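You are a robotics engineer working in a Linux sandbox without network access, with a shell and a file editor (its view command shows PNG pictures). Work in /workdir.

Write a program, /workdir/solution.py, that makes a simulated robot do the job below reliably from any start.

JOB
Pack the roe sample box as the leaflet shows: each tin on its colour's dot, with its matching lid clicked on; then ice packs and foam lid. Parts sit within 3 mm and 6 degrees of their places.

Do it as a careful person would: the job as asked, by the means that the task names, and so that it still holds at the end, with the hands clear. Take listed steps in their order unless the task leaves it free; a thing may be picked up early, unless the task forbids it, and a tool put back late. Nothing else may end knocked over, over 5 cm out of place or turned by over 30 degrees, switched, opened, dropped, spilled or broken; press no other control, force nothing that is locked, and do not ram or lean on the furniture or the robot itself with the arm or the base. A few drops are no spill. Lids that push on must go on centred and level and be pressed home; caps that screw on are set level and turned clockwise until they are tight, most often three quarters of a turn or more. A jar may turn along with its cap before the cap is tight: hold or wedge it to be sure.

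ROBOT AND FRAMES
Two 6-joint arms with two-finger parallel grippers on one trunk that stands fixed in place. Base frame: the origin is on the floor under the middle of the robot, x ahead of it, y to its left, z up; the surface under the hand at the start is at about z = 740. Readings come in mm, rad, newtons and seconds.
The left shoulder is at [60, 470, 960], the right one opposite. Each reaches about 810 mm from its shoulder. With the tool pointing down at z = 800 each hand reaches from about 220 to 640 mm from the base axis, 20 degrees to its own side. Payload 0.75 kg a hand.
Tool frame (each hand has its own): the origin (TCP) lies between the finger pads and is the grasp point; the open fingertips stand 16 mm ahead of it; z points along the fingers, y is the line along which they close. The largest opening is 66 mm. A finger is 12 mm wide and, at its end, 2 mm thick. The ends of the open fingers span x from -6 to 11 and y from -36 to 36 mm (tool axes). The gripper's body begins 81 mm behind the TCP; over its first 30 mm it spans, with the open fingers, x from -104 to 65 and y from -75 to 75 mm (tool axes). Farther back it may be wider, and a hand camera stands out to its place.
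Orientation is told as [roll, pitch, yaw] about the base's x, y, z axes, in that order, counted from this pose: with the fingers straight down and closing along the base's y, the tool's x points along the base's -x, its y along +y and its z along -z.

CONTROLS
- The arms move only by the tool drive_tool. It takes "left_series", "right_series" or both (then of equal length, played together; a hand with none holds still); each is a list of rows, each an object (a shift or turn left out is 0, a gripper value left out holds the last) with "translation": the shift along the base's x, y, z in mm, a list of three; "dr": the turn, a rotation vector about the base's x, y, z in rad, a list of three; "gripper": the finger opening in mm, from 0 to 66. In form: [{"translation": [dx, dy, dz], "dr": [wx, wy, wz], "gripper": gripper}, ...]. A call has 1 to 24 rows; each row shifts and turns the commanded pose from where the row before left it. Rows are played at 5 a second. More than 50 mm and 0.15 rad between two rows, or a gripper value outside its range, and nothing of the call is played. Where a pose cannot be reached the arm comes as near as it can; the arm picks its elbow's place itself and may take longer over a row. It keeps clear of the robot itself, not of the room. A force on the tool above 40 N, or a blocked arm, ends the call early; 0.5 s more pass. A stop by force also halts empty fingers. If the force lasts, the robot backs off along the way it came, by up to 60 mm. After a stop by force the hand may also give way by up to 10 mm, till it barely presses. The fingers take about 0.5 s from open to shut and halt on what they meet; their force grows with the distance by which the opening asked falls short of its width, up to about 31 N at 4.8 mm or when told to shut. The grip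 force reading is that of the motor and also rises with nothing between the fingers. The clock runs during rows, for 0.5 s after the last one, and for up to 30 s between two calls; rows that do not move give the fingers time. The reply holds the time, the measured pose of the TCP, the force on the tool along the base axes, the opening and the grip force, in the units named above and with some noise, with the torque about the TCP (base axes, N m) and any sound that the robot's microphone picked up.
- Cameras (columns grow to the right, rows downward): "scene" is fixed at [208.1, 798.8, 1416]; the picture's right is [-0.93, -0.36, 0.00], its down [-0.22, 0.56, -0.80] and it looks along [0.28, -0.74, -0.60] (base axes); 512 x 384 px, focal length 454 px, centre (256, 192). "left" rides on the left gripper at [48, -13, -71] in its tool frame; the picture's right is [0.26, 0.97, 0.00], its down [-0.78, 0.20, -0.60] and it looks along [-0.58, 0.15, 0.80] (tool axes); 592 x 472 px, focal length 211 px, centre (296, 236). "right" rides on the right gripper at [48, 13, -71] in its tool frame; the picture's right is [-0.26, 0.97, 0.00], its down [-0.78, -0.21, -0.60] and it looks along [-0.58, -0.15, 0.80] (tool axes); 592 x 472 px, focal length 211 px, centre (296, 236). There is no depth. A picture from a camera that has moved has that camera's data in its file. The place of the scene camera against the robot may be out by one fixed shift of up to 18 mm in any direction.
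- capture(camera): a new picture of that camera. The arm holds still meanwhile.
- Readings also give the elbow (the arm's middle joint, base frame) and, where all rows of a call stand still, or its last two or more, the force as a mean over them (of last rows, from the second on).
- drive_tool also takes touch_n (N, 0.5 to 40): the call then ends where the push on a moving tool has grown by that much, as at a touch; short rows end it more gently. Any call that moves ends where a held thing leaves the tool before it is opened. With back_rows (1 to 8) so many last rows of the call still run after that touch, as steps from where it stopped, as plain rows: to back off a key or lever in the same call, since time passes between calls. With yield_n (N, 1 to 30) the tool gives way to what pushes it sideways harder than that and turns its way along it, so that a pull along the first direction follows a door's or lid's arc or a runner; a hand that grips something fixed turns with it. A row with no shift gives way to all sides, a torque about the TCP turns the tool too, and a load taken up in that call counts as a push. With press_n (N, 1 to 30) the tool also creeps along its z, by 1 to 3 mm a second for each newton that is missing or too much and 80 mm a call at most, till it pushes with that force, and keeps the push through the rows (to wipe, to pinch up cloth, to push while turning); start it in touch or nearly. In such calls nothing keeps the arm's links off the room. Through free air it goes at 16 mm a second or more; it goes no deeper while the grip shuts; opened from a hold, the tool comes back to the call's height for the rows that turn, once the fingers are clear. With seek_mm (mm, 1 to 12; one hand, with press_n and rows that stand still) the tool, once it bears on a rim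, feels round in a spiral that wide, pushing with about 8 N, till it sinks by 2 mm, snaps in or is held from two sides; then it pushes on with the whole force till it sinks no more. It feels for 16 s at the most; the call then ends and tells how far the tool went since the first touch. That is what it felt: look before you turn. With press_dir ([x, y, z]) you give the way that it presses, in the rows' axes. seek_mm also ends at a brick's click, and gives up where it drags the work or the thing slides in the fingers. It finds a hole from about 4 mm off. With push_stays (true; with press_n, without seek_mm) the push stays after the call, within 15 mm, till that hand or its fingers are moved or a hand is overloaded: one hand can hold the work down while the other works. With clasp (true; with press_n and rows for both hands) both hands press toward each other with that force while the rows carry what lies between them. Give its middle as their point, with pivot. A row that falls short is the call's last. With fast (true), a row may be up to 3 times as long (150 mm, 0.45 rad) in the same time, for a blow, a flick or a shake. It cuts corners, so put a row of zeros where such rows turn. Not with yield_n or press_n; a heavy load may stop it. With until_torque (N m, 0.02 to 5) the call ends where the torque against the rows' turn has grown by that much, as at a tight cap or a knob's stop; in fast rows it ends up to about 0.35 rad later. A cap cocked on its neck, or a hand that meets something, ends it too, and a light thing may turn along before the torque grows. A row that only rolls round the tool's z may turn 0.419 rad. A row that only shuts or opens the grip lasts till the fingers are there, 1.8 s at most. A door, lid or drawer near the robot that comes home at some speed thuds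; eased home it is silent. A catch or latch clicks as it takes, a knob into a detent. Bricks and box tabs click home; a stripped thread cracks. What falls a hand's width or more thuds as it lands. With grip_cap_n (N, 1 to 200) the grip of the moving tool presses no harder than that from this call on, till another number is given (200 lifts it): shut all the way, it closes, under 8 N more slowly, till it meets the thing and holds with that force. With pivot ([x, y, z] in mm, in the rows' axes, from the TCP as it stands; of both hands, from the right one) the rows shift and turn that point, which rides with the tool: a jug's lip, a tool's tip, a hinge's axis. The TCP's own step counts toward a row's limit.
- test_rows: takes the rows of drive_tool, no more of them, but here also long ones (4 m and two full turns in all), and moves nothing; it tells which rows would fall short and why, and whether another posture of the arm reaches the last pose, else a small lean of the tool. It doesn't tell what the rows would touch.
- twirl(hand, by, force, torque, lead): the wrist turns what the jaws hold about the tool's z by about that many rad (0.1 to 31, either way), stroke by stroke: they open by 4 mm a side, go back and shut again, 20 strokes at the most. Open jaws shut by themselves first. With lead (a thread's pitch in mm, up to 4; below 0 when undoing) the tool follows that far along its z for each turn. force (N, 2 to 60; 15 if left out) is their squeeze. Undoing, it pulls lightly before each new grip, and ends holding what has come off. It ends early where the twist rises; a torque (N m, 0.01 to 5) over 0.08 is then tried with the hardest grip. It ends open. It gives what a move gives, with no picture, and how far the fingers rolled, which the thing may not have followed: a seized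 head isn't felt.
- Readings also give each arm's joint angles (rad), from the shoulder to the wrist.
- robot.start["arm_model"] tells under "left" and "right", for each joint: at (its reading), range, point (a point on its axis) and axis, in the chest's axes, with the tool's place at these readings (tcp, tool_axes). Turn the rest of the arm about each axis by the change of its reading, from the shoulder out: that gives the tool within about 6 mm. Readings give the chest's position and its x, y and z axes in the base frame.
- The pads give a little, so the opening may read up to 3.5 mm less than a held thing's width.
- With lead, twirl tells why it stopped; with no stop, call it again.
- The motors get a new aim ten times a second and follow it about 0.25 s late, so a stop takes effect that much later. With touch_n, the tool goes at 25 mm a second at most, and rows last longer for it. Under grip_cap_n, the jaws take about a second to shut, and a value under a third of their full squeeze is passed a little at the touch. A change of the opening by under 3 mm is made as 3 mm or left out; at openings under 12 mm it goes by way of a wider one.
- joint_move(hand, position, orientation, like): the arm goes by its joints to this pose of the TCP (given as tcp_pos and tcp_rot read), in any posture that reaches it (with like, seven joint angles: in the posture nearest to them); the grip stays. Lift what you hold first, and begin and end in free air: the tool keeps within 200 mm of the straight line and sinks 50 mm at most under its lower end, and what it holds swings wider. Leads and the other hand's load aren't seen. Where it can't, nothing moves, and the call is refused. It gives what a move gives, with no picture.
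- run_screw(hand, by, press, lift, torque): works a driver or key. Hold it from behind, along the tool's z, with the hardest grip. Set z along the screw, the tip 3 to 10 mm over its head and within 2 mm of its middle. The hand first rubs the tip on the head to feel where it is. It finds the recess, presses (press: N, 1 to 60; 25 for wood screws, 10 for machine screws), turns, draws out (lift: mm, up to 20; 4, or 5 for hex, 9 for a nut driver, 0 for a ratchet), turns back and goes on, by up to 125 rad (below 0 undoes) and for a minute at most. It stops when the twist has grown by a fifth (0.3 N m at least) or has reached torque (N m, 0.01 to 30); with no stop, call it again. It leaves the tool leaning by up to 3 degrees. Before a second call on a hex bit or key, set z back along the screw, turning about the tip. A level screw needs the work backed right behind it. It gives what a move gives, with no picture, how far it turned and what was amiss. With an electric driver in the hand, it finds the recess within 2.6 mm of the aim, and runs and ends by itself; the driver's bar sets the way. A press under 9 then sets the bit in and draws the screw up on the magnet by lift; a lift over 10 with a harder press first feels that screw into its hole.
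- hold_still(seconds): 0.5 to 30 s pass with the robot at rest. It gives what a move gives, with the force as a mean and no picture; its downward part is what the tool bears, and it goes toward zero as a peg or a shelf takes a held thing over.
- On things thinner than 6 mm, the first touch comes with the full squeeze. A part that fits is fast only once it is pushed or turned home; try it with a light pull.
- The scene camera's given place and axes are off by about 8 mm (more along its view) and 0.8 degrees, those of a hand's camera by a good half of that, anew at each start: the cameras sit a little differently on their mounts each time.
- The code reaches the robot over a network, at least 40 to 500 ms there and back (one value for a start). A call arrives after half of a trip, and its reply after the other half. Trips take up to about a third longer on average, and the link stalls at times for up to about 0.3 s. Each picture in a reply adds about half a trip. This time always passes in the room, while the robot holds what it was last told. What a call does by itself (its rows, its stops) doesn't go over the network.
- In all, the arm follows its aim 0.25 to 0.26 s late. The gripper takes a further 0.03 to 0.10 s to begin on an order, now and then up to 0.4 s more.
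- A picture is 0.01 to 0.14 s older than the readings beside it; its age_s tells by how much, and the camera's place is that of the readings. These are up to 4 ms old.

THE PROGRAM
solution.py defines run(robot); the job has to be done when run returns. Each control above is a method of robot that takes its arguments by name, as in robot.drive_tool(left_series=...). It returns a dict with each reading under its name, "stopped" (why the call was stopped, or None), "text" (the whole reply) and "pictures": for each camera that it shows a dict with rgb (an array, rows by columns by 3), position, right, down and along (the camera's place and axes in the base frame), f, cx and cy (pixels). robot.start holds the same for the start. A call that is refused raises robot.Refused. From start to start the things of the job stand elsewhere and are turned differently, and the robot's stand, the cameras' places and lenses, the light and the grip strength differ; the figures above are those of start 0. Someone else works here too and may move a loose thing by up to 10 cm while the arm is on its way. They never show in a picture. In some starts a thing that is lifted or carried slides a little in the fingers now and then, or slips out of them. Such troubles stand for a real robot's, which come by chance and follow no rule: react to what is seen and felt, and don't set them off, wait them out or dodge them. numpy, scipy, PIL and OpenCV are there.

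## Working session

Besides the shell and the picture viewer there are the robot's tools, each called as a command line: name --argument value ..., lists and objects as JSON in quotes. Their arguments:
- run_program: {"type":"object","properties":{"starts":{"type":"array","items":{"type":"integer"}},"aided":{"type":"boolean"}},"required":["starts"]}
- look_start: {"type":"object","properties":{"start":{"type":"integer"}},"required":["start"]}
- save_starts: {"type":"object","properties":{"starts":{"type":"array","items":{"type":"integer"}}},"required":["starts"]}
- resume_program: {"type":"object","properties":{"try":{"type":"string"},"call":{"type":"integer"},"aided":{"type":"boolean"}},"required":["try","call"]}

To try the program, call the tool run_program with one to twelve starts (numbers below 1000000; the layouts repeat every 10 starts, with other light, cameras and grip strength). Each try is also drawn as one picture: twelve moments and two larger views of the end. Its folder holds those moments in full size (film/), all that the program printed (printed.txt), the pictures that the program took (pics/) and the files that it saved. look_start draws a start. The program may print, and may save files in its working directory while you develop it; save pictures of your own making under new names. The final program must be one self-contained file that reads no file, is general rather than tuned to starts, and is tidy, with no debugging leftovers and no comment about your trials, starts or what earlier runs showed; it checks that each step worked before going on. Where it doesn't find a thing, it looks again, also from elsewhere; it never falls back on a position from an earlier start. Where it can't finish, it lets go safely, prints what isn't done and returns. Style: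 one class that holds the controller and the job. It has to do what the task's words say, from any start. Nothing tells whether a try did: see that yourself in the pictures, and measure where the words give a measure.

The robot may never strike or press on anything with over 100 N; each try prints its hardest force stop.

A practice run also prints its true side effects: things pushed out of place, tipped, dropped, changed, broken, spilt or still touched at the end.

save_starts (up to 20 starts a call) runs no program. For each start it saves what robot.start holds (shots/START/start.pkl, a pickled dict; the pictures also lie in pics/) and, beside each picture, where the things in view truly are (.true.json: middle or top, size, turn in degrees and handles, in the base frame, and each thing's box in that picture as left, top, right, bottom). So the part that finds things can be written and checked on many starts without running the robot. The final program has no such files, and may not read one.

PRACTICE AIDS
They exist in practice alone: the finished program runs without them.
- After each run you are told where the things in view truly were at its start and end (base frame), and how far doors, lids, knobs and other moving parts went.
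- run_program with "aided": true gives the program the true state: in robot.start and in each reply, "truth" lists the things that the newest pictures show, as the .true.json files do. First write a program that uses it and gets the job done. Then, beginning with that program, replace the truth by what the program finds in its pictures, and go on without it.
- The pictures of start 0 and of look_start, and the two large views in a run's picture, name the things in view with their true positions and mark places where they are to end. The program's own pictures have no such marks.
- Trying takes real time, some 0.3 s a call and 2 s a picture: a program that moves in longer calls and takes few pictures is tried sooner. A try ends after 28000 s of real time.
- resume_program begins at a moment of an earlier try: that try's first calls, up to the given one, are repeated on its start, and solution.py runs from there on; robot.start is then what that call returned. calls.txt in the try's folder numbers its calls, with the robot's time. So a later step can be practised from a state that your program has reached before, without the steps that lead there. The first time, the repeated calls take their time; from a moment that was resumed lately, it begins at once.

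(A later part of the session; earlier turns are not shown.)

```bash
cd /workdir && cat src/d_plan.py src/e_survey.py src/h_work.py
```

```text
    # ------------------------------------------------------------------ planning

    @staticmethod
    def gripper_points(opening):
        """Points on the outside of the gripper, in the tool's frame."""
        points = []
        for back in (0, 6, 12, 18, 26, 40, 56, 72):
            inner, outer, thick = np.minimum([4.8 + 0.35 * back, 4.8 + 0.21 * back, 2.4 + 0.4 * back], [25, 20, 28])
            for side in (-1, 1):
                points += [(x * inner, side * (opening / 2 + 0.1 * back), TIP - back) for x in (-1, 1)]
                points += [(x * outer, side * (opening / 2 + thick), TIP - back) for x in (-1, 0, 1)]
        points += [(x, y, z) for x in (-25, 25) for y in range(-75, 76, 15) for z in (-72, -110)]
        points += [(x, y, z) for x, z in ((42, -68), (60, -68), (65, -88), (65, -111)) for y in (-24, -8, 8, 24)]
        points += [(x, y, z) for x, z in ((-60, -81), (-85, -81), (-104, -90), (-115, -115)) for y in (-24, 0, 24)]
        return np.array(points + [(x, y, -170) for x in (-35, 35) for y in (-35, 35)], float)

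    @staticmethod
    def rim(kind):
        """Points round a thing's underside."""
        a, b, _ = SIZE[kind]
        edges = [ring(0, 0, 0, a, 12)] if kind in ROUND else [line(*corners(a, b, 0)[[k - 1, k]], 9) for k in range(4)]
        return np.vstack(edges)[:, :3]

    def solids(self, things):
        """The plinth, the box and some things as upright solids: (pose, half length, half width, height, corner radius)."""
        box, (a, b, height) = self.box_pose(), SIZE["box"]
        solids = [PLINTH, (box, a, b, BOX_DECK, 0)]
        for side in (-1, 1):
            solids.append((box @ pose([side * (a - BOX_WALL / 2), 0, 0]), BOX_WALL / 2, b, height, 0))
            solids.append((box @ pose([0, side * (b - BOX_WALL / 2), 0]), a, BOX_WALL / 2, height, 0))
        for kind, place in things:
            solids.append((place, *SIZE[kind], SIZE[kind][0] if kind in ROUND else 0))
            if kind == "cover":
                solids.append((place, *HANDLE, 0))
        return solids

    def obstacles(self, without=None):
        return self.solids(self.known(without))

    def cells(self, points):
        """The cells of the grid under some points, as an index."""
        return tuple(np.clip(((points[:, :2] - self.grid[0, 0, :2]) / CELL).astype(int), 0, np.array(self.bare.shape) - 1).T)

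    def clearance(self, points, solids):
        """How far each point is from the nearest solid or the leaflet; 25 at the most."""
        sheet = self.leaflet[self.cells(points)]
        gaps = np.where(sheet > 0, np.minimum((points[:, 2] - TABLE - sheet) / LEAFLET_SLOPE, 25), 25)
        for place, a, b, height, radius in solids:
            near = (points[:, 2] < place[2, 3] + height + 25) & (abs(points[:, :2] - place[:2, 3]) < np.hypot(a, b) + 25).all(1)
            local = (points[near] - place[:3, 3]) @ place[:3, :3]
            over = abs(local[:, :2]) - [a - radius, b - radius]
            aside = np.linalg.norm(np.maximum(over, 0), axis=1) + np.minimum(over.max(1), 0) - radius
            above = local[:, 2] - height
            gap = np.hypot(np.maximum(aside, 0), np.maximum(above, 0)) + np.minimum(np.maximum(aside, above), 0)
            gaps[near] = np.minimum(gaps[near], gap)
        return gaps

    def strain(self, hand, tools):
        """How hard each of some poses is for the arm; infinite where it is out of reach."""
        joints = self.joints_for(hand, tools)
        margin = np.minimum(joints - JOINT_LOW, JOINT_HIGH - joints).min(-1)
        stretch = np.maximum(1.3 - joints[..., 2], 0)
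        cost = 0.06 / (np.maximum(margin, 0) + 0.04) + 0.2 * (joints[..., 3] ** 2 + joints[..., 5] ** 2) + 6 * stretch ** 2
        return np.where(margin > 0, cost, np.inf)

    def rate(self, hand, places, holds, opening, solids):
        """Cost of the tool's pose for each place of a thing (rows) and each hold on it (columns)."""
        tools = (places[:, None] @ holds[None]).reshape(-1, 4, 4)
        cost = np.maximum(self.strain(hand, tools), self.strain(hand, raised(tools, 85)))
        able = np.isfinite(cost)
        if able.any():
            points = self.gripper_points(opening) @ np.swapaxes(tools[able, :3, :3], 1, 2) + tools[able, None, :3, 3]
            gaps = self.clearance(points.reshape(-1, 3), solids).reshape(points.shape[:2]).min(1)
            free = (gaps > 0) & (points[..., 2].min(1) > TABLE)
            cost[able] += np.where(free, 10 / (np.maximum(gaps, 0) + 2), np.inf)
        return cost.reshape(len(places), len(holds))

    @staticmethod
    def alike(kind, place, free=False):
        """The poses in which a thing looks the same, or with free, those of any heading."""
        count = 24 if kind in ROUND or free else 2
        return np.array([place @ pose(rotation=turn("z", 2 * np.pi * k / count)) for k in range(count)])

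    @staticmethod
    def holds(kind):
        """Ways to take a thing: the tool's poses on it before and after the grip has aligned it, and their costs."""
        tilts = np.radians((-50, -45, -40, 40, 45, 50) if kind == FLAT else np.arange(0 if kind in ROUND else -45, 51, 5))
        slides = (0, -20, 20, -40, 40) if kind == "pack" else (0,) if kind in ROUND else (0, -15, 15)
        sides = np.radians((0, -8, 8, -16, 16) if kind == "pack" else (0,))
        ways = [(tilt, slide, side) for tilt in tilts for slide in slides for side in sides]
        ways += [(np.radians(tilt), slide, 0) for tilt, slide in OVERTURNED if kind in ROUND]
        before = [pointing([slide, 0, GRASP[kind][0]], 0, tilt, side) for tilt, slide, side in ways]
        after = [pointing([slide, 0, GRASP[kind][0]], 0, tilt) for tilt, slide, _ in ways]
        return np.array(before), np.array(after), np.array([2 * t ** 2 + abs(s) / 12 + 40 * abs(a) for t, s, a in ways])

    def due(self):
        """The open steps of the first kind that isn't all in; among them the order is free."""
        left = [step for step in self.steps if not step.done]
        return [step for step in left if step.kind == left[0].kind]

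    def rate_seat(self, hand, step, holds):
        """The poses in which a thing can take its seat, and the cost of each of them with each hold."""
        places = self.alike(step.kind, self.box_pose() @ step.seat)
        return places, self.rate(hand, places, holds, step.opening, self.obstacles())

    def seating(self, colour):
        """For each hand, the cost of seating a thing of the kind that is due with each hold."""
        steps = [step for step in self.due() if step.colour == colour]
        after = self.holds(steps[0].kind)[1]
        return {hand: np.min([self.rate_seat(hand, step, after)[1].min(0) for step in steps], 0) for hand in HANDS}

    def choose_grasp(self, kind, place, solids, seating, opening=None):
        """The best way to take a thing. For a change of grip on the way, a hold that leans a little reaches widest."""
        (before, after, costs), opening = self.holds(kind), opening or GRASP[kind][2]
        relay = RELAY_COST + 20 * (np.arccos(np.clip(-after[:, 2, 2], -1, 1)) - 0.35) ** 2
        places, best = self.alike(kind, place), Record(cost=np.inf, hand=None, direct=False)
        for hand in HANDS:
            total = self.rate(hand, places, before, opening, solids) + costs + np.minimum(seating[hand], relay)
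            total += 40 * abs(places[:, 2, 1:2])
            which, way = np.unravel_index(total.argmin(), total.shape)
            if total[which, way] < best.cost:
                best = Record(cost=total[which, way], hand=hand, place=places[which], hold=before[way],
                              opening=opening, draw=None, direct=seating[hand][way] < relay[way])
        return best

    def choose_draw(self, kind, place, solids, seating):
        """The best way to draw a thing with a fingertip to where it can be taken. A finger that leans far holds badly."""
        leans = np.radians(np.mgrid[-40:41:20, 15:61:5, -30:31:10].reshape(3, -1).T)
        best = Record(cost=np.inf)
        for start, veer in product(self.alike(kind, place), (0,) if kind in ROUND else (0, -0.12, 0.12, -0.3, 0.3)):
            tip, way = carry(start, DRAW[kind]), -start[:3, :3] @ turn("z", veer)[:, 0]
            holds = {hand: inverse(start) @ np.array([pointing(tip, self.bearing(hand, tip) + twist, tilt, side)
                                                      for twist, tilt, side in leans]) for hand in HANDS}
            costs = {hand: 0 for hand in HANDS}
            for length in range(0, 240, 20):
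                end = pose(way * length) @ start
                for hand in HANDS:
                    slant = 80 * np.maximum(0.8 + holds[hand][:, 2, 2], 0)
                    costs[hand] = np.maximum(costs[hand], 2 * self.rate(hand, end[None], holds[hand], 0, solids)[0] + slant)
                hand = min(HANDS, key=lambda one: costs[one].min())
                cost, rim = costs[hand].min() + length / 40, carry(end, self.rim(kind))
                if cost >= best.cost or self.clearance(rim, solids).min() < 6 or not self.table[self.cells(rim)].all():
                    break
                cost += self.choose_grasp(kind, end, solids, seating).cost
                if cost < best.cost:
                    best = Record(cost=cost, hand=hand, place=start, hold=holds[hand][costs[hand].argmin()], opening=0,
                                  draw=way * length)
        return best

    def free_spots(self, kind):
        """Points on the bare table, and how much room each leaves round a thing."""
        bare = cv2.morphologyEx(self.bare.astype(np.uint8), cv2.MORPH_CLOSE, np.ones((5, 5)))
        room = CELL * cv2.distanceTransform(bare & self.table, cv2.DIST_L2, 3)[::8, ::8].ravel()
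        points = self.grid[::8, ::8].reshape(-1, 3) + [0, 0, TABLE]
        grown = [(place, a + 50, b + 50, height, radius + 50) for place, a, b, height, radius in self.obstacles()]
        room = np.minimum(room, self.clearance(points, grown) + 50) - SIZE[kind][1]
        return points[room > 18], room[room > 18]

    def stance(self):
        """The held thing's pose on a spot of the table. An ice pack that was taken flat can only be stood on end."""
        if abs(self.held.pose[1, 2]) < 0.7:
            return np.eye(4)
        (length, _, height), end = SIZE["pack"], np.sign(self.held.pose[2, 0])
        return pose([-end * height / 2, 0, length], turn("y", end * np.pi / 2))

    def choose_spot(self):
        """A free spot on the table for the held thing, from which it can best go on to its seat; else where it came from."""
        held, solids, seating, stance = self.held, self.obstacles(), self.seating(self.held.colour), self.stance()
        (points, room), (_, after, hold_costs) = self.free_spots(held.kind), self.holds(held.kind)
        if not len(points):
            return held.origin @ stance

        def ease(hand, holds):
            facing = np.array([pose(point, turn("z", self.bearing(hand, point))) for point in points])
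            tools = (facing[:, None] @ holds).reshape(-1, 4, 4)
            return np.maximum(self.strain(hand, tools), self.strain(hand, raised(tools, 85))).reshape(len(points), -1)

        promise = ease(held.hand, self.alike(held.kind, np.eye(4)) @ stance @ inverse(held.pose)).min(1) + 60 / room
        onward = {hand: hold_costs + np.minimum(seating[hand], RELAY_COST * (1 + (hand == held.hand))) for hand in HANDS}
        promise += np.min([(ease(hand, stance @ after) + onward[hand]).min(1) for hand in HANDS], 0)
        best, tried, rim = (np.inf, held.origin @ stance), 0, self.rim(held.kind)
        for point in points[np.argsort(promise)[:100]]:
            places = self.alike(held.kind, pose(point), free=True) @ stance
            costs = self.rate(held.hand, places, inverse(held.pose)[None], GRASP[held.kind][2], solids)[:, 0]
            costs += [20 / gap if gap > 12 else np.inf for gap in (self.clearance(carry(p, rim), solids).min() for p in places)]
            for which in np.argsort(costs)[:1 if held.kind in ROUND else 8]:
                if costs[which] < best[0]:
                    grasp = self.choose_grasp(held.kind, places[which], solids, seating)
                    onward = grasp.cost if grasp.direct or grasp.hand != held.hand else min(grasp.cost + RELAY_COST, 100)
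                    best = min(best, (costs[which] + onward, places[which]), key=lambda one: one[0])
                    tried += 1
            if tried > 24 and best[0] < RELAY_COST or tried > 100:
                break
        return best[1]

    def viewpoint(self, hand, target, height, twist=0.0):
        """A pose from which the hand's camera has a point in its clear field, as steeply as it can; or None."""
        for tilt in np.radians(np.arange(0, 56, 5)):
            bearing = self.bearing(hand, target) + twist
            tool = pointing([0, 0, 0], bearing, tilt)
            ray = (tool @ self.mount[hand])[:3, :3] @ [0, -0.6, 1]
            tool[:3, 3] = target + ray * height / ray[2] - tool[:3, :3] @ self.mount[hand][:3, 3]
            gaps = self.clearance(carry(tool, self.gripper_points(WIDE)), self.obstacles())
            if self.strain(hand, tool) < 2.5 and gaps.min() > 20:
                return tool
        return None

    # ------------------------------------------------------------------ looking round

    def sweep(self, hand, shift):
        """Pictures of the table on two arcs round a shoulder, the camera's wide way along the arm."""
        inward, views = (1 if hand == "right" else -1), []
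        for radius, twist, bearings in ((430, 1.4, np.linspace(-15, 72, 7)), (545, -1.4, np.linspace(70, -12, 8))):
            for bearing in inward * np.radians(bearings + 6 * shift):
                tip = self.shoulder[hand] + (radius - 25 * abs(shift)) * turn("z", bearing)[:, 0]
                self.travel(hand, pointing([*tip[:2], TABLE + 215], bearing + inward * twist * (-1 if shift else 1), 0))
                views.append(self.capture(hand))
        return views

    def find_box(self, views):
        """Find the box, calibrate both arms by it and read its dots. Gives the further pictures taken."""
        for view in views:
            self.aim_view(view)
            view.score, view.box = self.spot_box(view)
        best = max(views, key=lambda view: view.score)
        if best.score < 1.2:
            raise RuntimeError("the box was not found")
        self.box_found, closer = best.box, []
        for hand in sorted(HANDS, key=lambda one: one != best.hand):
            for height, twist in ((250, 0.0), (210, 0.45), (190, -0.45)):
                tool = self.viewpoint(hand, carry(self.box_pose(), [0, 0, BOX_DECK]), height, twist)
                if tool is not None:
                    self.travel(hand, tool)
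                    closer.append(self.look(hand))
                    closer[-1].score, closer[-1].box = self.spot_box(closer[-1])
        votes, calibrated = {pocket: Counter() for pocket in POCKETS}, set()
        for view in sorted(views + closer, key=lambda view: -view.score):
            self.aim_view(view)
            view.score, box = self.spot_box(view)
            clear = view.score > 1.2 and distance(box, self.box_pose()) < 60
            if (clear or view.hand in calibrated) and self.sight_box(view, box if clear else None):
                calibrated.add(view.hand)
                for pocket in POCKETS:
                    dot = self.box_pose() @ pose([*pocket, BOX_FLOOR])
                    if view.score > 2.5 and view.camera[2, 3] - dot[2, 3] > 1.2 * distance(view.camera, dot):
                        votes[pocket][self.colour_of(view, "dot", dot, self.cover_up(view))] += 1
        self.dots = {pocket: max(COLOURS, key=votes[pocket].__getitem__) for pocket in POCKETS}
        if Counter(self.dots.values()) != Counter(COLOURS * 2):
            raise RuntimeError("the dots could not be read")
        return closer

    def survey(self, shift):
        """Look over the whole table; the first time, also calibrate cameras and arms, and list the steps."""
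        views = []
        if not self.steps:
            self.start_calibration()
        for hand in HANDS:
            if self.opening[hand] < WIDE - 1:
                self.grip(hand, WIDE)
            mine = self.sweep(hand, shift)
            if not self.steps and not self.calibrate_camera(hand, mine):
                raise RuntimeError(f"the {hand} camera could not be calibrated")
            views += mine
        if not self.steps:
            views += self.find_box(views)
        self.bare[:] = self.pale[:] = False
        for view in views:
            self.aim_view(view)
            self.take_stock(view)
        self.spot_cover(views)
        self.table = self.spot_table(views)
        self.steps = self.steps or self.list_steps()

    def list_steps(self):
        """What goes where, in the leaflet's order."""
        seats = [(kind, self.dots[pocket], pose([*pocket, SEAT[kind][0]])) for kind in ROUND for pocket in POCKETS]
        seats += [("pack", None, pose([x, 0, SEAT["pack"][0]], turn("z", np.pi / 2))) for x in SLOTS]
        seats += [("cover", None, pose([0, 0, SEAT["cover"][0]]))]
        return [Record(kind=kind, colour=colour, seat=seat, gate=SEAT[kind][1], opening=GRASP[kind][1] + SEAT[kind][2],
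                       found=None, presses=0, done=False) for kind, colour, seat in seats]

    # ------------------------------------------------------------------ the job

    def go_on(self, go):
        """Do what comes next. A RuntimeError tells of a mishap after which it is worth going on."""
        if not self.steps:
            self.survey((0.0, 1.0, -1.0)[go % 3])
        elif self.slipped():
            self.lose(self.held, self.carrying())
        elif self.lost:
            self.retrieve()
        elif self.held:
            self.put_in()
        elif unchecked := [step for step in self.due() if step.found is not None]:
            self.secure(unchecked[0])
        else:
            self.pick()

    def pack(self):
        """Go through the steps, past mishaps and fits that come to nothing. A LookupError tells that the job can't be finished."""
        goes, mishap = Counter(), "no way to its seat was found"
        while not self.steps or self.due():
            stage = sum(not step.done for step in self.steps)
            if goes[stage] >= (PATIENCE if self.steps else 3):
                raise LookupError(mishap)
            try:
                self.go_on(goes[stage])
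            except (RuntimeError, ValueError) as trouble:
                mishap = trouble
            goes[stage] += 1

    def wind_up(self):
        """Set down whatever is still held, and take the hands clear."""
        for _ in range(4):
            with suppress(RuntimeError, ValueError, LookupError, self.robot.Refused):
                if self.slipped():
                    self.held = None
                if self.held:
                    self.set_down()
                for hand in sorted(set(HANDS) - self.parked):
                    self.park(hand)

    def work(self):
        """The whole job; where it can't be finished, leave things safe and tell what is left."""
        try:
            self.pack()
        except (LookupError, self.robot.Refused) as trouble:
            left = [f"{step.colour or ''} {NAMES[step.kind]}".strip() for step in self.steps if not step.done]
            print(f"Not packed: {', '.join(left) or 'everything'} ({trouble})")
        self.wind_up()


def run(robot):
    Packer(robot).work()
```

```bash
cd /workdir && cat src/f_job.py
```

```text
    # ------------------------------------------------------------------ taking and placing

    def look_round(self, point, height=250):
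        """Pictures of what is round a point, from four sides."""
        hand = min(HANDS, key=lambda one: abs(np.linalg.norm(point[:2] - self.shoulder[one][:2]) - 450))
        axes, views = turn("z", self.bearing(hand, point)), []
        for out, aside, twist in ((0, -60, -1.1), (-70, 0, 0), (50, 0, 0), (0, 60, 1.1)):
            tool = self.viewpoint(hand, np.r_[point[:2], TABLE] + axes @ [out, aside, 0], height, twist)
            if tool is not None:
                self.travel(hand, tool)
                if self.opening[hand] < WIDE - 1:
                    self.grip(hand, WIDE)
                views.append(self.look(hand))
                self.prepare(views[-1])
        return views

    def choose_thing(self):
        """Of the things that are due, the one that is easiest to pack, and how to take it. While there is none, look again."""
        due = self.due()
        for shift in (None, 1.0, -1.0):
            if shift:
                self.survey(shift)
            seating = {colour: self.seating(colour) for colour in {step.colour for step in due}}
            for choose in (self.choose_grasp, self.choose_draw):
                ways = [(choose(thing.kind, thing.pose, self.obstacles(thing), seating[thing.colour]), thing)
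                        for thing in self.things if thing.kind == due[0].kind and thing.colour in seating]
                if any(grasp.cost < np.inf for grasp, _ in ways):
                    return min(ways, key=lambda way: way[0].cost)
        raise LookupError("none was found within reach")

    def approach(self, grasp, thing, sight):
        """Bring the open fingers down to just above a thing, sighting it again on the way."""
        hand, thing.pose = grasp.hand, grasp.place
        self.travel(hand, raised(thing.pose @ grasp.hold, 75))
        self.grip(hand, WIDE)
        for search, height in ((12, 45), (5, 22), (4, None)):
            thing.pose = sight(self.look(hand), thing, search)
            if np.isinf(self.rate(hand, thing.pose[None], grasp.hold[None], grasp.opening, self.obstacles(thing))):
                raise RuntimeError("something is in the way")
            if height == 22 and grasp.opening < WIDE:
                self.grip(hand, grasp.opening)
            if height and self.glide(hand, raised(thing.pose @ grasp.hold, height), stride=8, rest=1):
                raise RuntimeError("the fingers met something")

    def sight_again(self, view, thing, search):
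        """See a thing on the table again. If it has been moved, bring the list up to date."""
        place, kind, colour = thing.pose, thing.kind, thing.colour
        self.take_stock(view)
        fit = self.sight_thing(view, kind, place, search)
        if fit.sound and fit.kind == kind and fit.colour in (colour, None):
            return upright(self.learn(view, fit), TABLE)
        self.forget(thing)
        if fit.sound:
            self.enter(view, fit)
        else:
            for other in self.look_round(place[:3, 3]):
                self.take_stock(other)
        raise RuntimeError("it was not where it had been seen")

    def pick(self):
        """Take the next thing from the table, or draw it to where it can be taken."""
        grasp, thing = self.choose_thing()
        if thing.kind == "cover":
            self.inspect(grasp.hand, grasp.hold)
        self.approach(grasp, thing, self.sight_again)
        if grasp.draw is not None:
            self.draw(grasp.hand, thing, grasp.hold, grasp.draw)
        else:
            thing.origin, thing.tries = thing.pose, 0
            self.take(grasp.hand, thing, grasp.hold, grasp.opening)
            self.forget(thing)
            self.bare |= self.footprint(thing.kind, thing.pose, 4)

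    def draw(self, hand, thing, hold, shift):
        """Bear on a thing with the closed fingertips from just above it, and draw it along the table."""
        tool = thing.pose @ hold
        if not self.lower(hand, raised(pose(carry(thing.pose, DRAW[thing.kind]) - self.fingertip(tool)) @ tool, 2)):
            raise RuntimeError("the fingers did not get onto it")
        bear = {"press_n": 4, "press_dir": [0, 0, -1]}
        self.play(hand, [{}] * 6, **bear)
        self.glide(hand, pose(shift) @ self.tool(hand), stride=8, rest=1, **bear)
        self.glide(hand, raised(self.tool(hand), 60), stride=8, rest=1)
        thing.pose, thing.weight = pose(shift) @ thing.pose, 0.01
        for view in self.look_round(thing.pose[:3, 3]):
            self.take_stock(view)

    def take(self, hand, thing, hold, opening):
        """Go down round a thing from just above it, and shut the fingers on it."""
        if not self.lower(hand, thing.pose @ hold):
            raise RuntimeError("the fingers did not get round it")
        self.grip(hand, 0, grip_cap_n=FOAM_GRIP if thing.kind == "cover" else FULL_GRIP)
        if not -4 < self.opening[hand] - GRASP[thing.kind][1] < 1:
            self.grip(hand, opening)
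            raise RuntimeError("the grip missed")
        sits = inverse(self.tool(hand)) @ thing.pose
        pitch = np.arctan2(sits[0, 2], -sits[2, 2])
        self.held = Record(hand=hand, kind=thing.kind, colour=thing.colour, origin=thing.origin, tries=thing.tries,
                           pose=pose(sits[:3, 3] * [1, 0, 1], turn("y", -pitch) @ TOOL_DOWN[:3, :3]))

    def carrying(self):
        """The true pose of the held thing."""
        return self.tool(self.held.hand) @ self.held.pose

    def sink(self, goal):
        """Lower the held thing to a pose; gives how far above it something stopped it."""
        self.creep(self.held.hand, between(self.carrying(), goal)[:3])
        return self.carrying()[2, 3] - goal[2, 3]

    def let_go(self, opening):
        """Open the fingers and draw them off upward. Gives the pose in which the thing was left."""
        hand, place = self.held.hand, self.carrying()
        self.grip(hand, opening)
        self.held = None
        self.glide(hand, raised(self.tool(hand), 45), stride=8, rest=1)
        return place

    def set_down(self):
        """Stand the held thing on the table, where it can be taken in a better way. The hand eases off before it opens."""
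        if self.held.kind in ROUND and self.held.pose[2, 2] > -0.3:
            return self.turn_over()
        held, place = self.held, self.choose_spot()
        self.travel(held.hand, raised(place @ inverse(held.pose), 70))
        view = self.look(held.hand)
        self.sight_held(view)
        self.take_stock(view)
        if self.clearance(carry(place, self.rim(held.kind)), self.obstacles()).min() < 5:
            raise RuntimeError("something is in the way")
        self.glide(held.hand, raised(place @ inverse(held.pose), 12), stride=8, rest=1)
        self.sink(raised(place, 4))
        if not any(self.sink(raised(place, height)) > 3 for height in (-1, -5, -9, -13)):
            self.bare &= ~self.footprint(held.kind, place, 40)
            raise RuntimeError("the table was not felt")
        self.creep(held.hand, [0, 0, 4])
        if lean(place) > 1:
            self.lose(held, self.let_go(WIDE))
        else:
            self.stand(held, self.let_go(GRASP[held.kind][2]))

    def align(self):
        """Measure the held thing against the box, in one picture."""
        view = self.look(self.held.hand)
        if not self.sight_held(view):
            raise RuntimeError("it does not show in the fingers")
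        return self.sight_box(view)

    def insert(self, step, seat):
        """Lower the held thing into its seat, given in the box's frame. Gives whether it went in.

        The way down is a slope on which no joint turns back, so that friction doesn't spoil the last small steps.
        """
        hand, place = self.held.hand, self.box_pose() @ seat
        axes = turn("z", self.bearing(hand, place[:3, 3]))
        wrist, forearm = self.links(hand, self.joints_for(hand, place @ inverse(self.held.pose)))[4]
        by_shoulder, by_elbow = (-arm[2] / np.hypot(*arm[:2]) for arm in (wrist - self.shoulder[hand], forearm[:, 0]))
        side = np.copysign(0.3, axes[:, 1] @ (self.box_pose() - place)[:3, 3])
        slope = axes @ [min(0.7 * by_shoulder + 0.3 * by_elbow, 0.3), side, 0]

        def level(height):
            return pose(slope * max(height - 1, 0) + [0, 0, step.gate + height]) @ self.box_pose() @ seat

        self.travel(hand, level(48) @ inverse(self.held.pose))
        self.align()
        self.glide(hand, level(29) @ inverse(self.held.pose), stride=6, rest=1)
        self.align()
        for _ in range(3):
            askew = between(self.carrying(), level(0))[3:]
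            if np.hypot(*askew[:2]) < 0.025 and (step.kind in ROUND or abs(askew[2]) < 0.005):
                break
            self.glide(hand, level(29) @ inverse(self.held.pose), stride=6, rest=1)
            self.align()
        for height in (22, 16, 11):
            self.sink(level(height))
        self.align()
        for height in (7, 4, 1):
            self.sink(level(height))
        self.align()
        self.loosen_box()
        if not any(self.sink(level(-7)) < 3.5 for _ in range(2)):
            self.play(hand, [{}] * 3, press_n=6, seek_mm=4, press_dir=[0, 0, -1])
        if self.carrying()[2, 3] > level(-3.5)[2, 3]:
            return False
        down = any(self.sink(raised(upright(self.carrying(), level(0)[2, 3]), -step.gate - 0.5)) < 3.5 for _ in range(3))
        return down if step.kind in ROUND else self.jiggle(step, seat)

    def jiggle(self, step, seat):
        """A long thing that catches on one side tilts in the fingers. Lead it round its seat, bearing down, till it drops in."""
        hand = self.held.hand
        for radius in (3.5, 5.5, None):
            self.align()
            if self.sits_well(step, inverse(self.box_pose()) @ self.carrying()):
                return True
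            if radius:
                tool, middle = self.tool(hand), between(self.carrying(), self.box_pose() @ seat)[:3] * [1, 1, 0]
                circle = [middle + radius * turn("z", angle)[:, 0] for angle in np.arange(9) * np.pi / 4]
                self.follow(hand, [pose(shift) @ tool for shift in circle + [middle]], rest=2, press_n=3, press_dir=[0, 0, -1])
                self.loosen_box()
        return False

    def sits_well(self, step, place):
        """Whether a pose, given in the box's frame, is in a step's seat all round."""
        proud = carry(place, self.rim(step.kind))[:, 2].max() - step.seat[2, 3]
        return distance(place, step.seat) < 4.5 and proud < step.gate / 2

    def press(self, hand, step):
        """Press a lid home with the closed fingertips, straight down on its middle; gently if it has clicked already."""
        self.grip(hand, 0)
        tool, top = self.tool(hand), carry(self.box_pose() @ step.seat, [0, 0, SIZE["lid"][2] + 1])
        goal = pose(top - self.fingertip(tool)) @ tool
        self.glide(hand, raised(goal, 12), stride=8, rest=1)
        self.glide(hand, raised(goal, -2), stride=5, rest=1)
        way, pushed, snaps = self.push_direction(hand), 0.0, self.snaps
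        for force in (12, 18, 23) if snaps > step.snaps else (12, 18, 23, 27, 30, 33, 36):
            more = np.clip(min(force - self.push(hand), 37 - np.linalg.norm(self.reply[hand + "_wrist_force"])), 0, 8)
            stop = self.creep(hand, way * more)
            pushed = 0.0 if stop else pushed + more
            if stop or self.snaps > snaps:
                break
        self.creep(hand, -way * pushed)
        self.loosen_box()
        self.glide(hand, raised(goal, 35), stride=8, rest=1)
        step.presses += 1

    def check_seat(self, hand, step):
        """See how a thing that was let go has come to rest in the box. Gives whether it sits well."""
        seen = False
        for rise in (45, 70, 95):
            if np.linalg.norm(between(self.tool(hand), raised(step.release, rise))[:3]) > 15:
                self.glide(hand, raised(step.release, rise), rest=1)
            view = self.look(hand)
            self.sight_box(view)
            found = self.sight_seated(view, step)
            if found is not None:
                step.found, seen = found, True
                if self.sits_well(step, found):
                    return True
        if not seen:
            step.found = None
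            self.lose(step.thing, self.box_pose() @ step.seat)
            raise RuntimeError("it does not show in its seat")
        return False

    def put_in(self):
        """Seat the held thing and let go of it, or set it down for a new grip."""
        held, ways = self.held, []
        for step in self.due():
            if step.colour == held.colour:
                places, costs = self.rate_seat(held.hand, step, inverse(held.pose)[None])
                ways.append((costs.min(), step, places[costs.argmin()]))
        cost, step, place = min(ways, key=lambda way: way[0])
        if cost > RELAY_COST + 3 or held.tries == len(RETRY_SHIFTS):
            return self.set_down()
        seat, step.snaps = inverse(self.box_pose()) @ place @ pose([*RETRY_SHIFTS[held.tries], 0]), self.snaps
        held.tries += 1
        if not self.insert(step, seat):
            raise RuntimeError("it did not go in")
        step.thing, step.release, step.found = held, self.tool(held.hand), step.seat
        self.let_go(step.opening)

    def secure(self, step):
        """Check a thing that was let go in the box and press a lid home. What doesn't sit well is taken again.

        A lid is home when it has clicked, or when it has borne the full force many times and sits well.
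        """
        thing = step.thing
        if self.check_seat(thing.hand, step):
            if step.kind == "lid":
                self.press(thing.hand, step)
            if step.kind != "lid" or self.snaps > step.snaps or step.presses > 4:
                step.found, step.done = step.seat, True
                return
            if step.presses != 3:
                raise RuntimeError("it did not click")
        self.take_back(step)
        raise RuntimeError("it did not sit well")

    def take_back(self, step):
        """Take a thing out of its seat again, by the hold that it was let go from."""
        thing, hold = step.thing, inverse(step.thing.pose)
        hold = raised(hold, GRASP[step.kind][0] - carry(hold, [0, 0, TIP])[2])
        ways = self.alike(step.kind, self.box_pose() @ step.found)
        place = min(ways, key=lambda way: np.linalg.norm(between(way @ hold, step.release)[3:]))
        self.grip(thing.hand, step.opening)
        self.glide(thing.hand, raised(place @ hold, 22), stride=8, rest=1)
        self.take(thing.hand, Record(**{**vars(thing), "pose": place}), hold, step.opening)
        step.found = None

    def inspect(self, hand, hold):
        """A last look into the box, from where the hand will bring the foam lid, which hides the box from it."""
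        places, costs = self.rate_seat(hand, self.steps[-1], hold[None])
        if np.isfinite(costs.min()):
            for height in (70, 30):
                self.travel(hand, raised(places[costs.argmin()] @ hold, height))
                self.sight_box(self.look(hand))
```

```bash
cd /workdir && cat src/g_lost.py
```

```text
    # ------------------------------------------------------------------ what was dropped

    def likeness(self, view, lost):
        """For each pixel, how much it speaks for a lost thing being there (-1 to 1).

        A tin's metal may look like anything, so what counts most is what shows on the box or where the table was bare.
        """
        table, blues, pale = view.masks
        red, green, blue = cv2.split(cv2.GaussianBlur(view.rgb, (0, 0), 0.7) + 4)
        warm, dark = blue < 0.7 * red, (green < 0.4 * np.percentile(green, 97)) & (red > 0.8 * green)
        metal = warm | (green > 245) | ~table & ~blues & (view.boxed == 0)
        like = {"tin": metal | dark & (lost.colour == "black"), "lid": dark if lost.colour == "black" else warm,
                "pack": blues, FLAT: blues, "cover": pale}[lost.kind]
        known = self.cover_up(view, self.known() + [("box", self.box_pose())] * (lost.kind == "cover"), 1)
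        pixels = np.dstack(np.indices(known.shape)[::-1]).reshape(-1, 2)
        rays = np.c_[(pixels - view.centre) / view.f, np.ones(len(pixels))] @ view.camera[:3, :3].T
        ground = view.camera[:3, 3] + rays * (TABLE - view.camera[2, 3]) / np.minimum(rays[:, 2:], -0.01)
        familiar = (self.bare & self.table)[self.cells(ground)].reshape(known.shape) | (view.boxed > 0)
        signs = np.where(like, np.where(familiar, 1 - 0.6 * known, 0.1), -1) * (1 - view.hidden)
        return cv2.GaussianBlur(signs.astype(np.float32), (0, 0), 1.5)

    def possible(self, kind, middles, axes):
        """In which of some poses a thing can lie: over the table, not too high, and not where one of its kind is known."""
        half = np.array(SIZE[kind]) * [1, 1, 0.5]
        sideways = np.hypot(*(axes[:, 2, :2] * half[:2]).T) if kind in ROUND else abs(axes[:, 2, :2]) @ half[:2]
        low = middles[:, 2] - sideways - abs(axes[:, 2, 2]) * half[2] - TABLE
        gaps = self.clearance(middles, self.solids([thing for thing in self.known() if kind.startswith(thing[0])]))
        table = cv2.dilate(self.table.astype(np.uint8), np.ones((25, 25))) > 0
        return (low > -10) & (low < 72) & (gaps > 1) & table[self.cells(middles)]

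    def guess_lost(self, lost, count=32000, kept=75):
        """Poses that fit a lost thing's colour in all pictures: many are tried at random, and the best improved."""
        half, chance = np.array(SIZE[lost.kind]) * [1, 1, 0.5], np.random.default_rng(len(lost.views))
        hull = np.vstack([self.rim(lost.kind) + [0, 0, side * half[2]] for side in (-1, 1)])[::1 if lost.kind in ROUND else 3]
        points = np.vstack([hull * (1 - 2 / half), hull * 0.4, hull * (1 + 6 / half)])
        weights = np.repeat([1.0, 0.5, -0.8], len(hull)) / len(hull)
        signs = [self.likeness(view, lost) for view in lost.views]

        def score(middles, axes):
            cloud = points @ np.swapaxes(axes, 1, 2) + middles[:, None]
            total = sum(self.sample(sign, self.project(view, cloud)) @ weights for view, sign in zip(lost.views, signs))
            return np.where(self.possible(lost.kind, middles, axes), total, -np.inf)

        def leaders(middles, scores, number):
            chosen = []
            for k in np.argsort(-scores)[:20 * number]:
                if len(chosen) < number and (np.linalg.norm(middles[chosen] - middles[k], axis=1) < 35).sum() < number / 3:
                    chosen.append(k)
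            return chosen

        stray, spin, most = STRAY[lost.kind]
        middles = lost.pose[:3, 3] + chance.normal(size=(count, 3)) * stray * chance.choice([0.25, 0.5, 1.0], (count, 1))
        middles[:, 2] = TABLE + half[2] + chance.uniform(0, 64, count)
        toward, leans = chance.uniform(0, 2 * np.pi, count), most * np.clip(chance.uniform(-0.6, 1.2, count), 0, 1)
        headings = heading(lost.pose) + spin * chance.normal(size=count)
        axes = Rotation.from_euler("ZYZ", np.c_[toward, leans, headings - toward]).as_matrix()
        best = leaders(middles, score(middles, axes), 3 * kept)
        middles, axes = middles[best], axes[best]
        for size in (12, 8, 6, 4, 3, 2):
            steps = chance.normal(size=(len(best) * 40, 6)) * size * np.r_[1, 1, 1.5, [0.3 / half[0]] * 3]
            steps[::40] = 0
            tried = (np.repeat(middles, 40, 0) + steps[:, :3], Rotation.from_rotvec(steps[:, 3:]).as_matrix() @ np.repeat(axes, 40, 0))
            scores = score(*tried).reshape(-1, 40)
            middles, axes = (part[40 * np.arange(len(best)) + scores.argmax(1)] for part in tried)
        return [pose(middles[k], axes[k]) @ pose([0, 0, -half[2]]) for k in leaders(middles, scores.max(1), kept)]

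    def lay(self, kind, place):
        """How a thing that has nothing to lean on rests on the table: on the side that is most nearly down. Else None."""
        half, up = np.array(SIZE[kind]) * [1, 1, 0.5], place[2, :3]
        hull = carry(place, np.vstack([self.rim(kind) + [0, 0, level] for level in (0, 2 * half[2])]))
        if self.clearance(hull, self.obstacles()).min() < 6:
            return None
        rest = max(up * (np.array([[1, 1, 0], [0, 0, 1]]) if kind in ROUND else np.eye(3)), key=np.linalg.norm)
        rest /= np.linalg.norm(rest)
        axes = place[:3, :3] @ Rotation.from_quat([*np.cross(rest, up), 1 + rest @ up]).as_matrix()
        return pose([*hull.mean(0)[:2], TABLE + np.linalg.norm(rest * half)], axes) @ pose([0, 0, -half[2]])

    def sight_free(self, view, kind, guess, search):
        """Fit a thing that may lie in any way, within about so many mm of a guess."""
        sizes, lying = search * np.r_[1, 1, 1, [1 / SIZE[kind][0]] * 3], self.lay(kind, guess)
        if lying is not None:
            guess, sizes[2:5] = lying, (2.5, 0.012, 0.012)
        prior = np.diag(sizes ** 2)
        span = np.clip(search / self.range_to(view, guess) * view.f / 100, 3, 16)
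        fit = max((self.fit(view, kind, guess, prior, reaches, hidden=view.hidden)
                   for reaches in ((round(span), round(span * 0.6) + 1, 2, 1.5), (2, 1.5))), key=lambda one: one.count)
        fit.sound = fit.share > 0.45 and fit.shown > 0.3
        return fit

    def upside_down(self, views, place):
        """Whether a tin lies the other way up than in a pose, as told by the grain of its roe; None if no end shows."""
        x, y = np.meshgrid(*[np.arange(-12.0, 12.1)] * 2)
        best, wrong = 1.3e-3, None
        for view in views:
            for top, way in ((True, place), (False, place @ FLIP)):
                pixels = self.project(view, carry(way, np.dstack([x, y, 0 * x + SIZE["tin"][2]])))
                eye = carry(inverse(way), view.camera[:3, 3]) - [0, 0, SIZE["tin"][2]]
                if eye[2] / (eye @ eye) > best and not self.sample(view.hidden, pixels, 1).any():
                    patch = np.log(self.sample(view.rgb.sum(2), pixels) + 30)
                    fine = cv2.GaussianBlur(patch, (0, 0), 0.7) - cv2.GaussianBlur(patch, (0, 0), 1.5)
                    best, wrong = eye[2] / (eye @ eye), (np.median(abs(fine[3:-3, 3:-3])) > 0.011) != top
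        return wrong

    def settle(self, lost, place):
        """Fit a guess to the nearest pictures that show it. Gives by how many more edges fit than don't, and the pose."""
        middle = pose([0, 0, SIZE[lost.kind][2] / 2])
        views = [view for view in lost.views if lost.kind == "cover"
                 or not self.sample(view.hidden, self.project(view, (place @ middle)[None, :3, 3]), 1).any()]
        views, merits = sorted(views, key=lambda view: self.range_to(view, place))[:4], [0]
        for view, search in [(view, 8) for view in views[:3]] + [(view, 2.5) for view in views[::-1]]:
            fit = self.sight_free(view, lost.kind, place, search)
            place = fit.pose if fit.sound else place
            merits.append(fit.count * (2 - 1 / max(fit.share, 0.3)))
        possible = self.possible(lost.kind, (place @ middle)[None, :3, 3], place[None, :3, :3])[0]
        return sum(merits[-len(views):]) if possible else 0, place

    def spot_lost(self, lost):
        """The merit, the likeliest pose and the kind of a lost thing, which may well be just where it was left."""
        finds = [(*self.settle(lost, lost.pose), lost.kind)]
        for kind in () if finds[0][0] > SEARCHES[0][1] else PACKS if lost.kind in PACKS else (lost.kind,):
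            sought = Record(**{**vars(lost), "kind": kind})
            finds += [(*self.settle(sought, guess), kind) for guess in self.guess_lost(sought)]
        merit, place, kind = max(finds, key=lambda one: one[0])
        if kind == "tin":
            merit, place = max((self.settle(lost, way) for way in (place, place @ FLIP)), key=lambda one: one[0])
            place = place @ FLIP if self.upside_down(lost.views, place) else place
        return merit, place, kind

    def unflatten(self, view, place):
        """An ice pack's own frame in that of the pack lying flat. The longer line of its print is the upper one."""
        _, width, height = SIZE[FLAT]
        x, y = np.meshgrid(np.arange(-30.0, 30.1), np.arange(-16.0, 16.1))
        red, _, blue = cv2.split(self.sample(view.rgb, self.project(view, carry(place, np.dstack([x, y, 0 * x + height])))))
        ink = np.maximum(red / (blue + 4) - 0.6, 1e-4)
        outer, inner = (np.average(y[part], weights=ink[part]) for part in (abs(x) > 14, abs(x) < 10))
        top = 1 if outer > inner else -1
        return pose([0, -top * width, height / 2], turn("x", -top * np.pi / 2))

    def sight_fallen(self, view, lost, search):
        """See a fallen thing again on the way down to it. The picture is kept, should the way prove to be wrong."""
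        self.prepare(view)
        lost.views = [view]
        fit = self.sight_free(view, lost.kind, lost.pose, search * 0.7)
        if not fit.sound or lost.kind == "tin" and self.upside_down([view], fit.pose):
            raise RuntimeError("it was not where it had been seen")
        return fit.pose

    def lose(self, thing, place):
        """Take note that a thing has left the hand near a pose, and lift the hand clear."""
        self.held = None
        self.lost = Record(kind=thing.kind, colour=thing.colour, origin=thing.origin, pose=place, views=[], misses=0, tries=0)
        tool = self.tool(thing.hand)
        self.glide(thing.hand, raised(tool, max(TABLE + 180 - tool[2, 3], 0)), rest=1)

    def retrieve(self):
        """Find the lost thing and take it again; one that stands on the table is only listed. If unsure, look again."""
        lost = self.lost
        height, least = SEARCHES[lost.misses]
        lost.views += self.look_round(lost.pose[:3, 3], height + 70 * (lost.kind == "cover"))
        merit, place, kind = self.spot_lost(lost)
        if merit > SEARCHES[-1][1]:
            lost.pose, lost.kind = place, kind
        if merit < least:
            lost.misses += 1
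            self.lost = lost if lost.misses < len(SEARCHES) else None
            raise RuntimeError("it was not found where it fell")
        if kind != FLAT and carry(place, self.rim(kind))[:, 2].max() < TABLE + 7:
            self.stand(lost, place)
            for view in lost.views:
                self.take_stock(view)
        else:
            self.take_fallen(lost)
        self.lost = None

    def take_fallen(self, lost):
        """Take a thing as it lies; where room is short, with the fingers less wide."""
        seating, (_, width, opening) = self.seating(lost.colour), GRASP[lost.kind]
        if lost.kind == FLAT:
            seating = dict.fromkeys(HANDS, 0 * self.holds(FLAT)[2])
        grasps = (self.choose_grasp(lost.kind, lost.pose, self.obstacles(), seating, wide) for wide in (opening, width + 8))
        grasp = next((grasp for grasp in grasps if grasp.cost < np.inf), None)
        if grasp is None:
            raise LookupError("it fell where it can't be taken")
        self.approach(grasp, lost, self.sight_fallen)
        view, lost.misses = lost.views.pop(), 0
        self.take(grasp.hand, lost, grasp.hold, grasp.opening)
        if lost.kind == FLAT:
            self.held.kind, self.held.pose = "pack", self.held.pose @ self.unflatten(view, lost.pose)

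    def turn_over(self):
        """Lean an overturned thing as near to upright as the hand can, close above a free spot, and let it topple."""
        held, hold = self.held, pointing([0, 0, 45], 0, 1.25)
        points, room = self.free_spots(held.kind)
        if not len(points):
            raise LookupError("there is no room to turn it over")
        places = np.vstack([self.alike(held.kind, pose(point)) for point in points[np.argsort(-room)[:300]]])
        costs = self.rate(held.hand, places, hold[None], WIDE, self.obstacles())[:, 0] + np.repeat(200 / np.sort(room)[::-1][:300], 24)
        if np.isinf(costs.min()):
            raise LookupError("there is no room to turn it over")
        self.travel(held.hand, places[costs.argmin()] @ hold)
        self.lose(held, self.let_go(WIDE))
```

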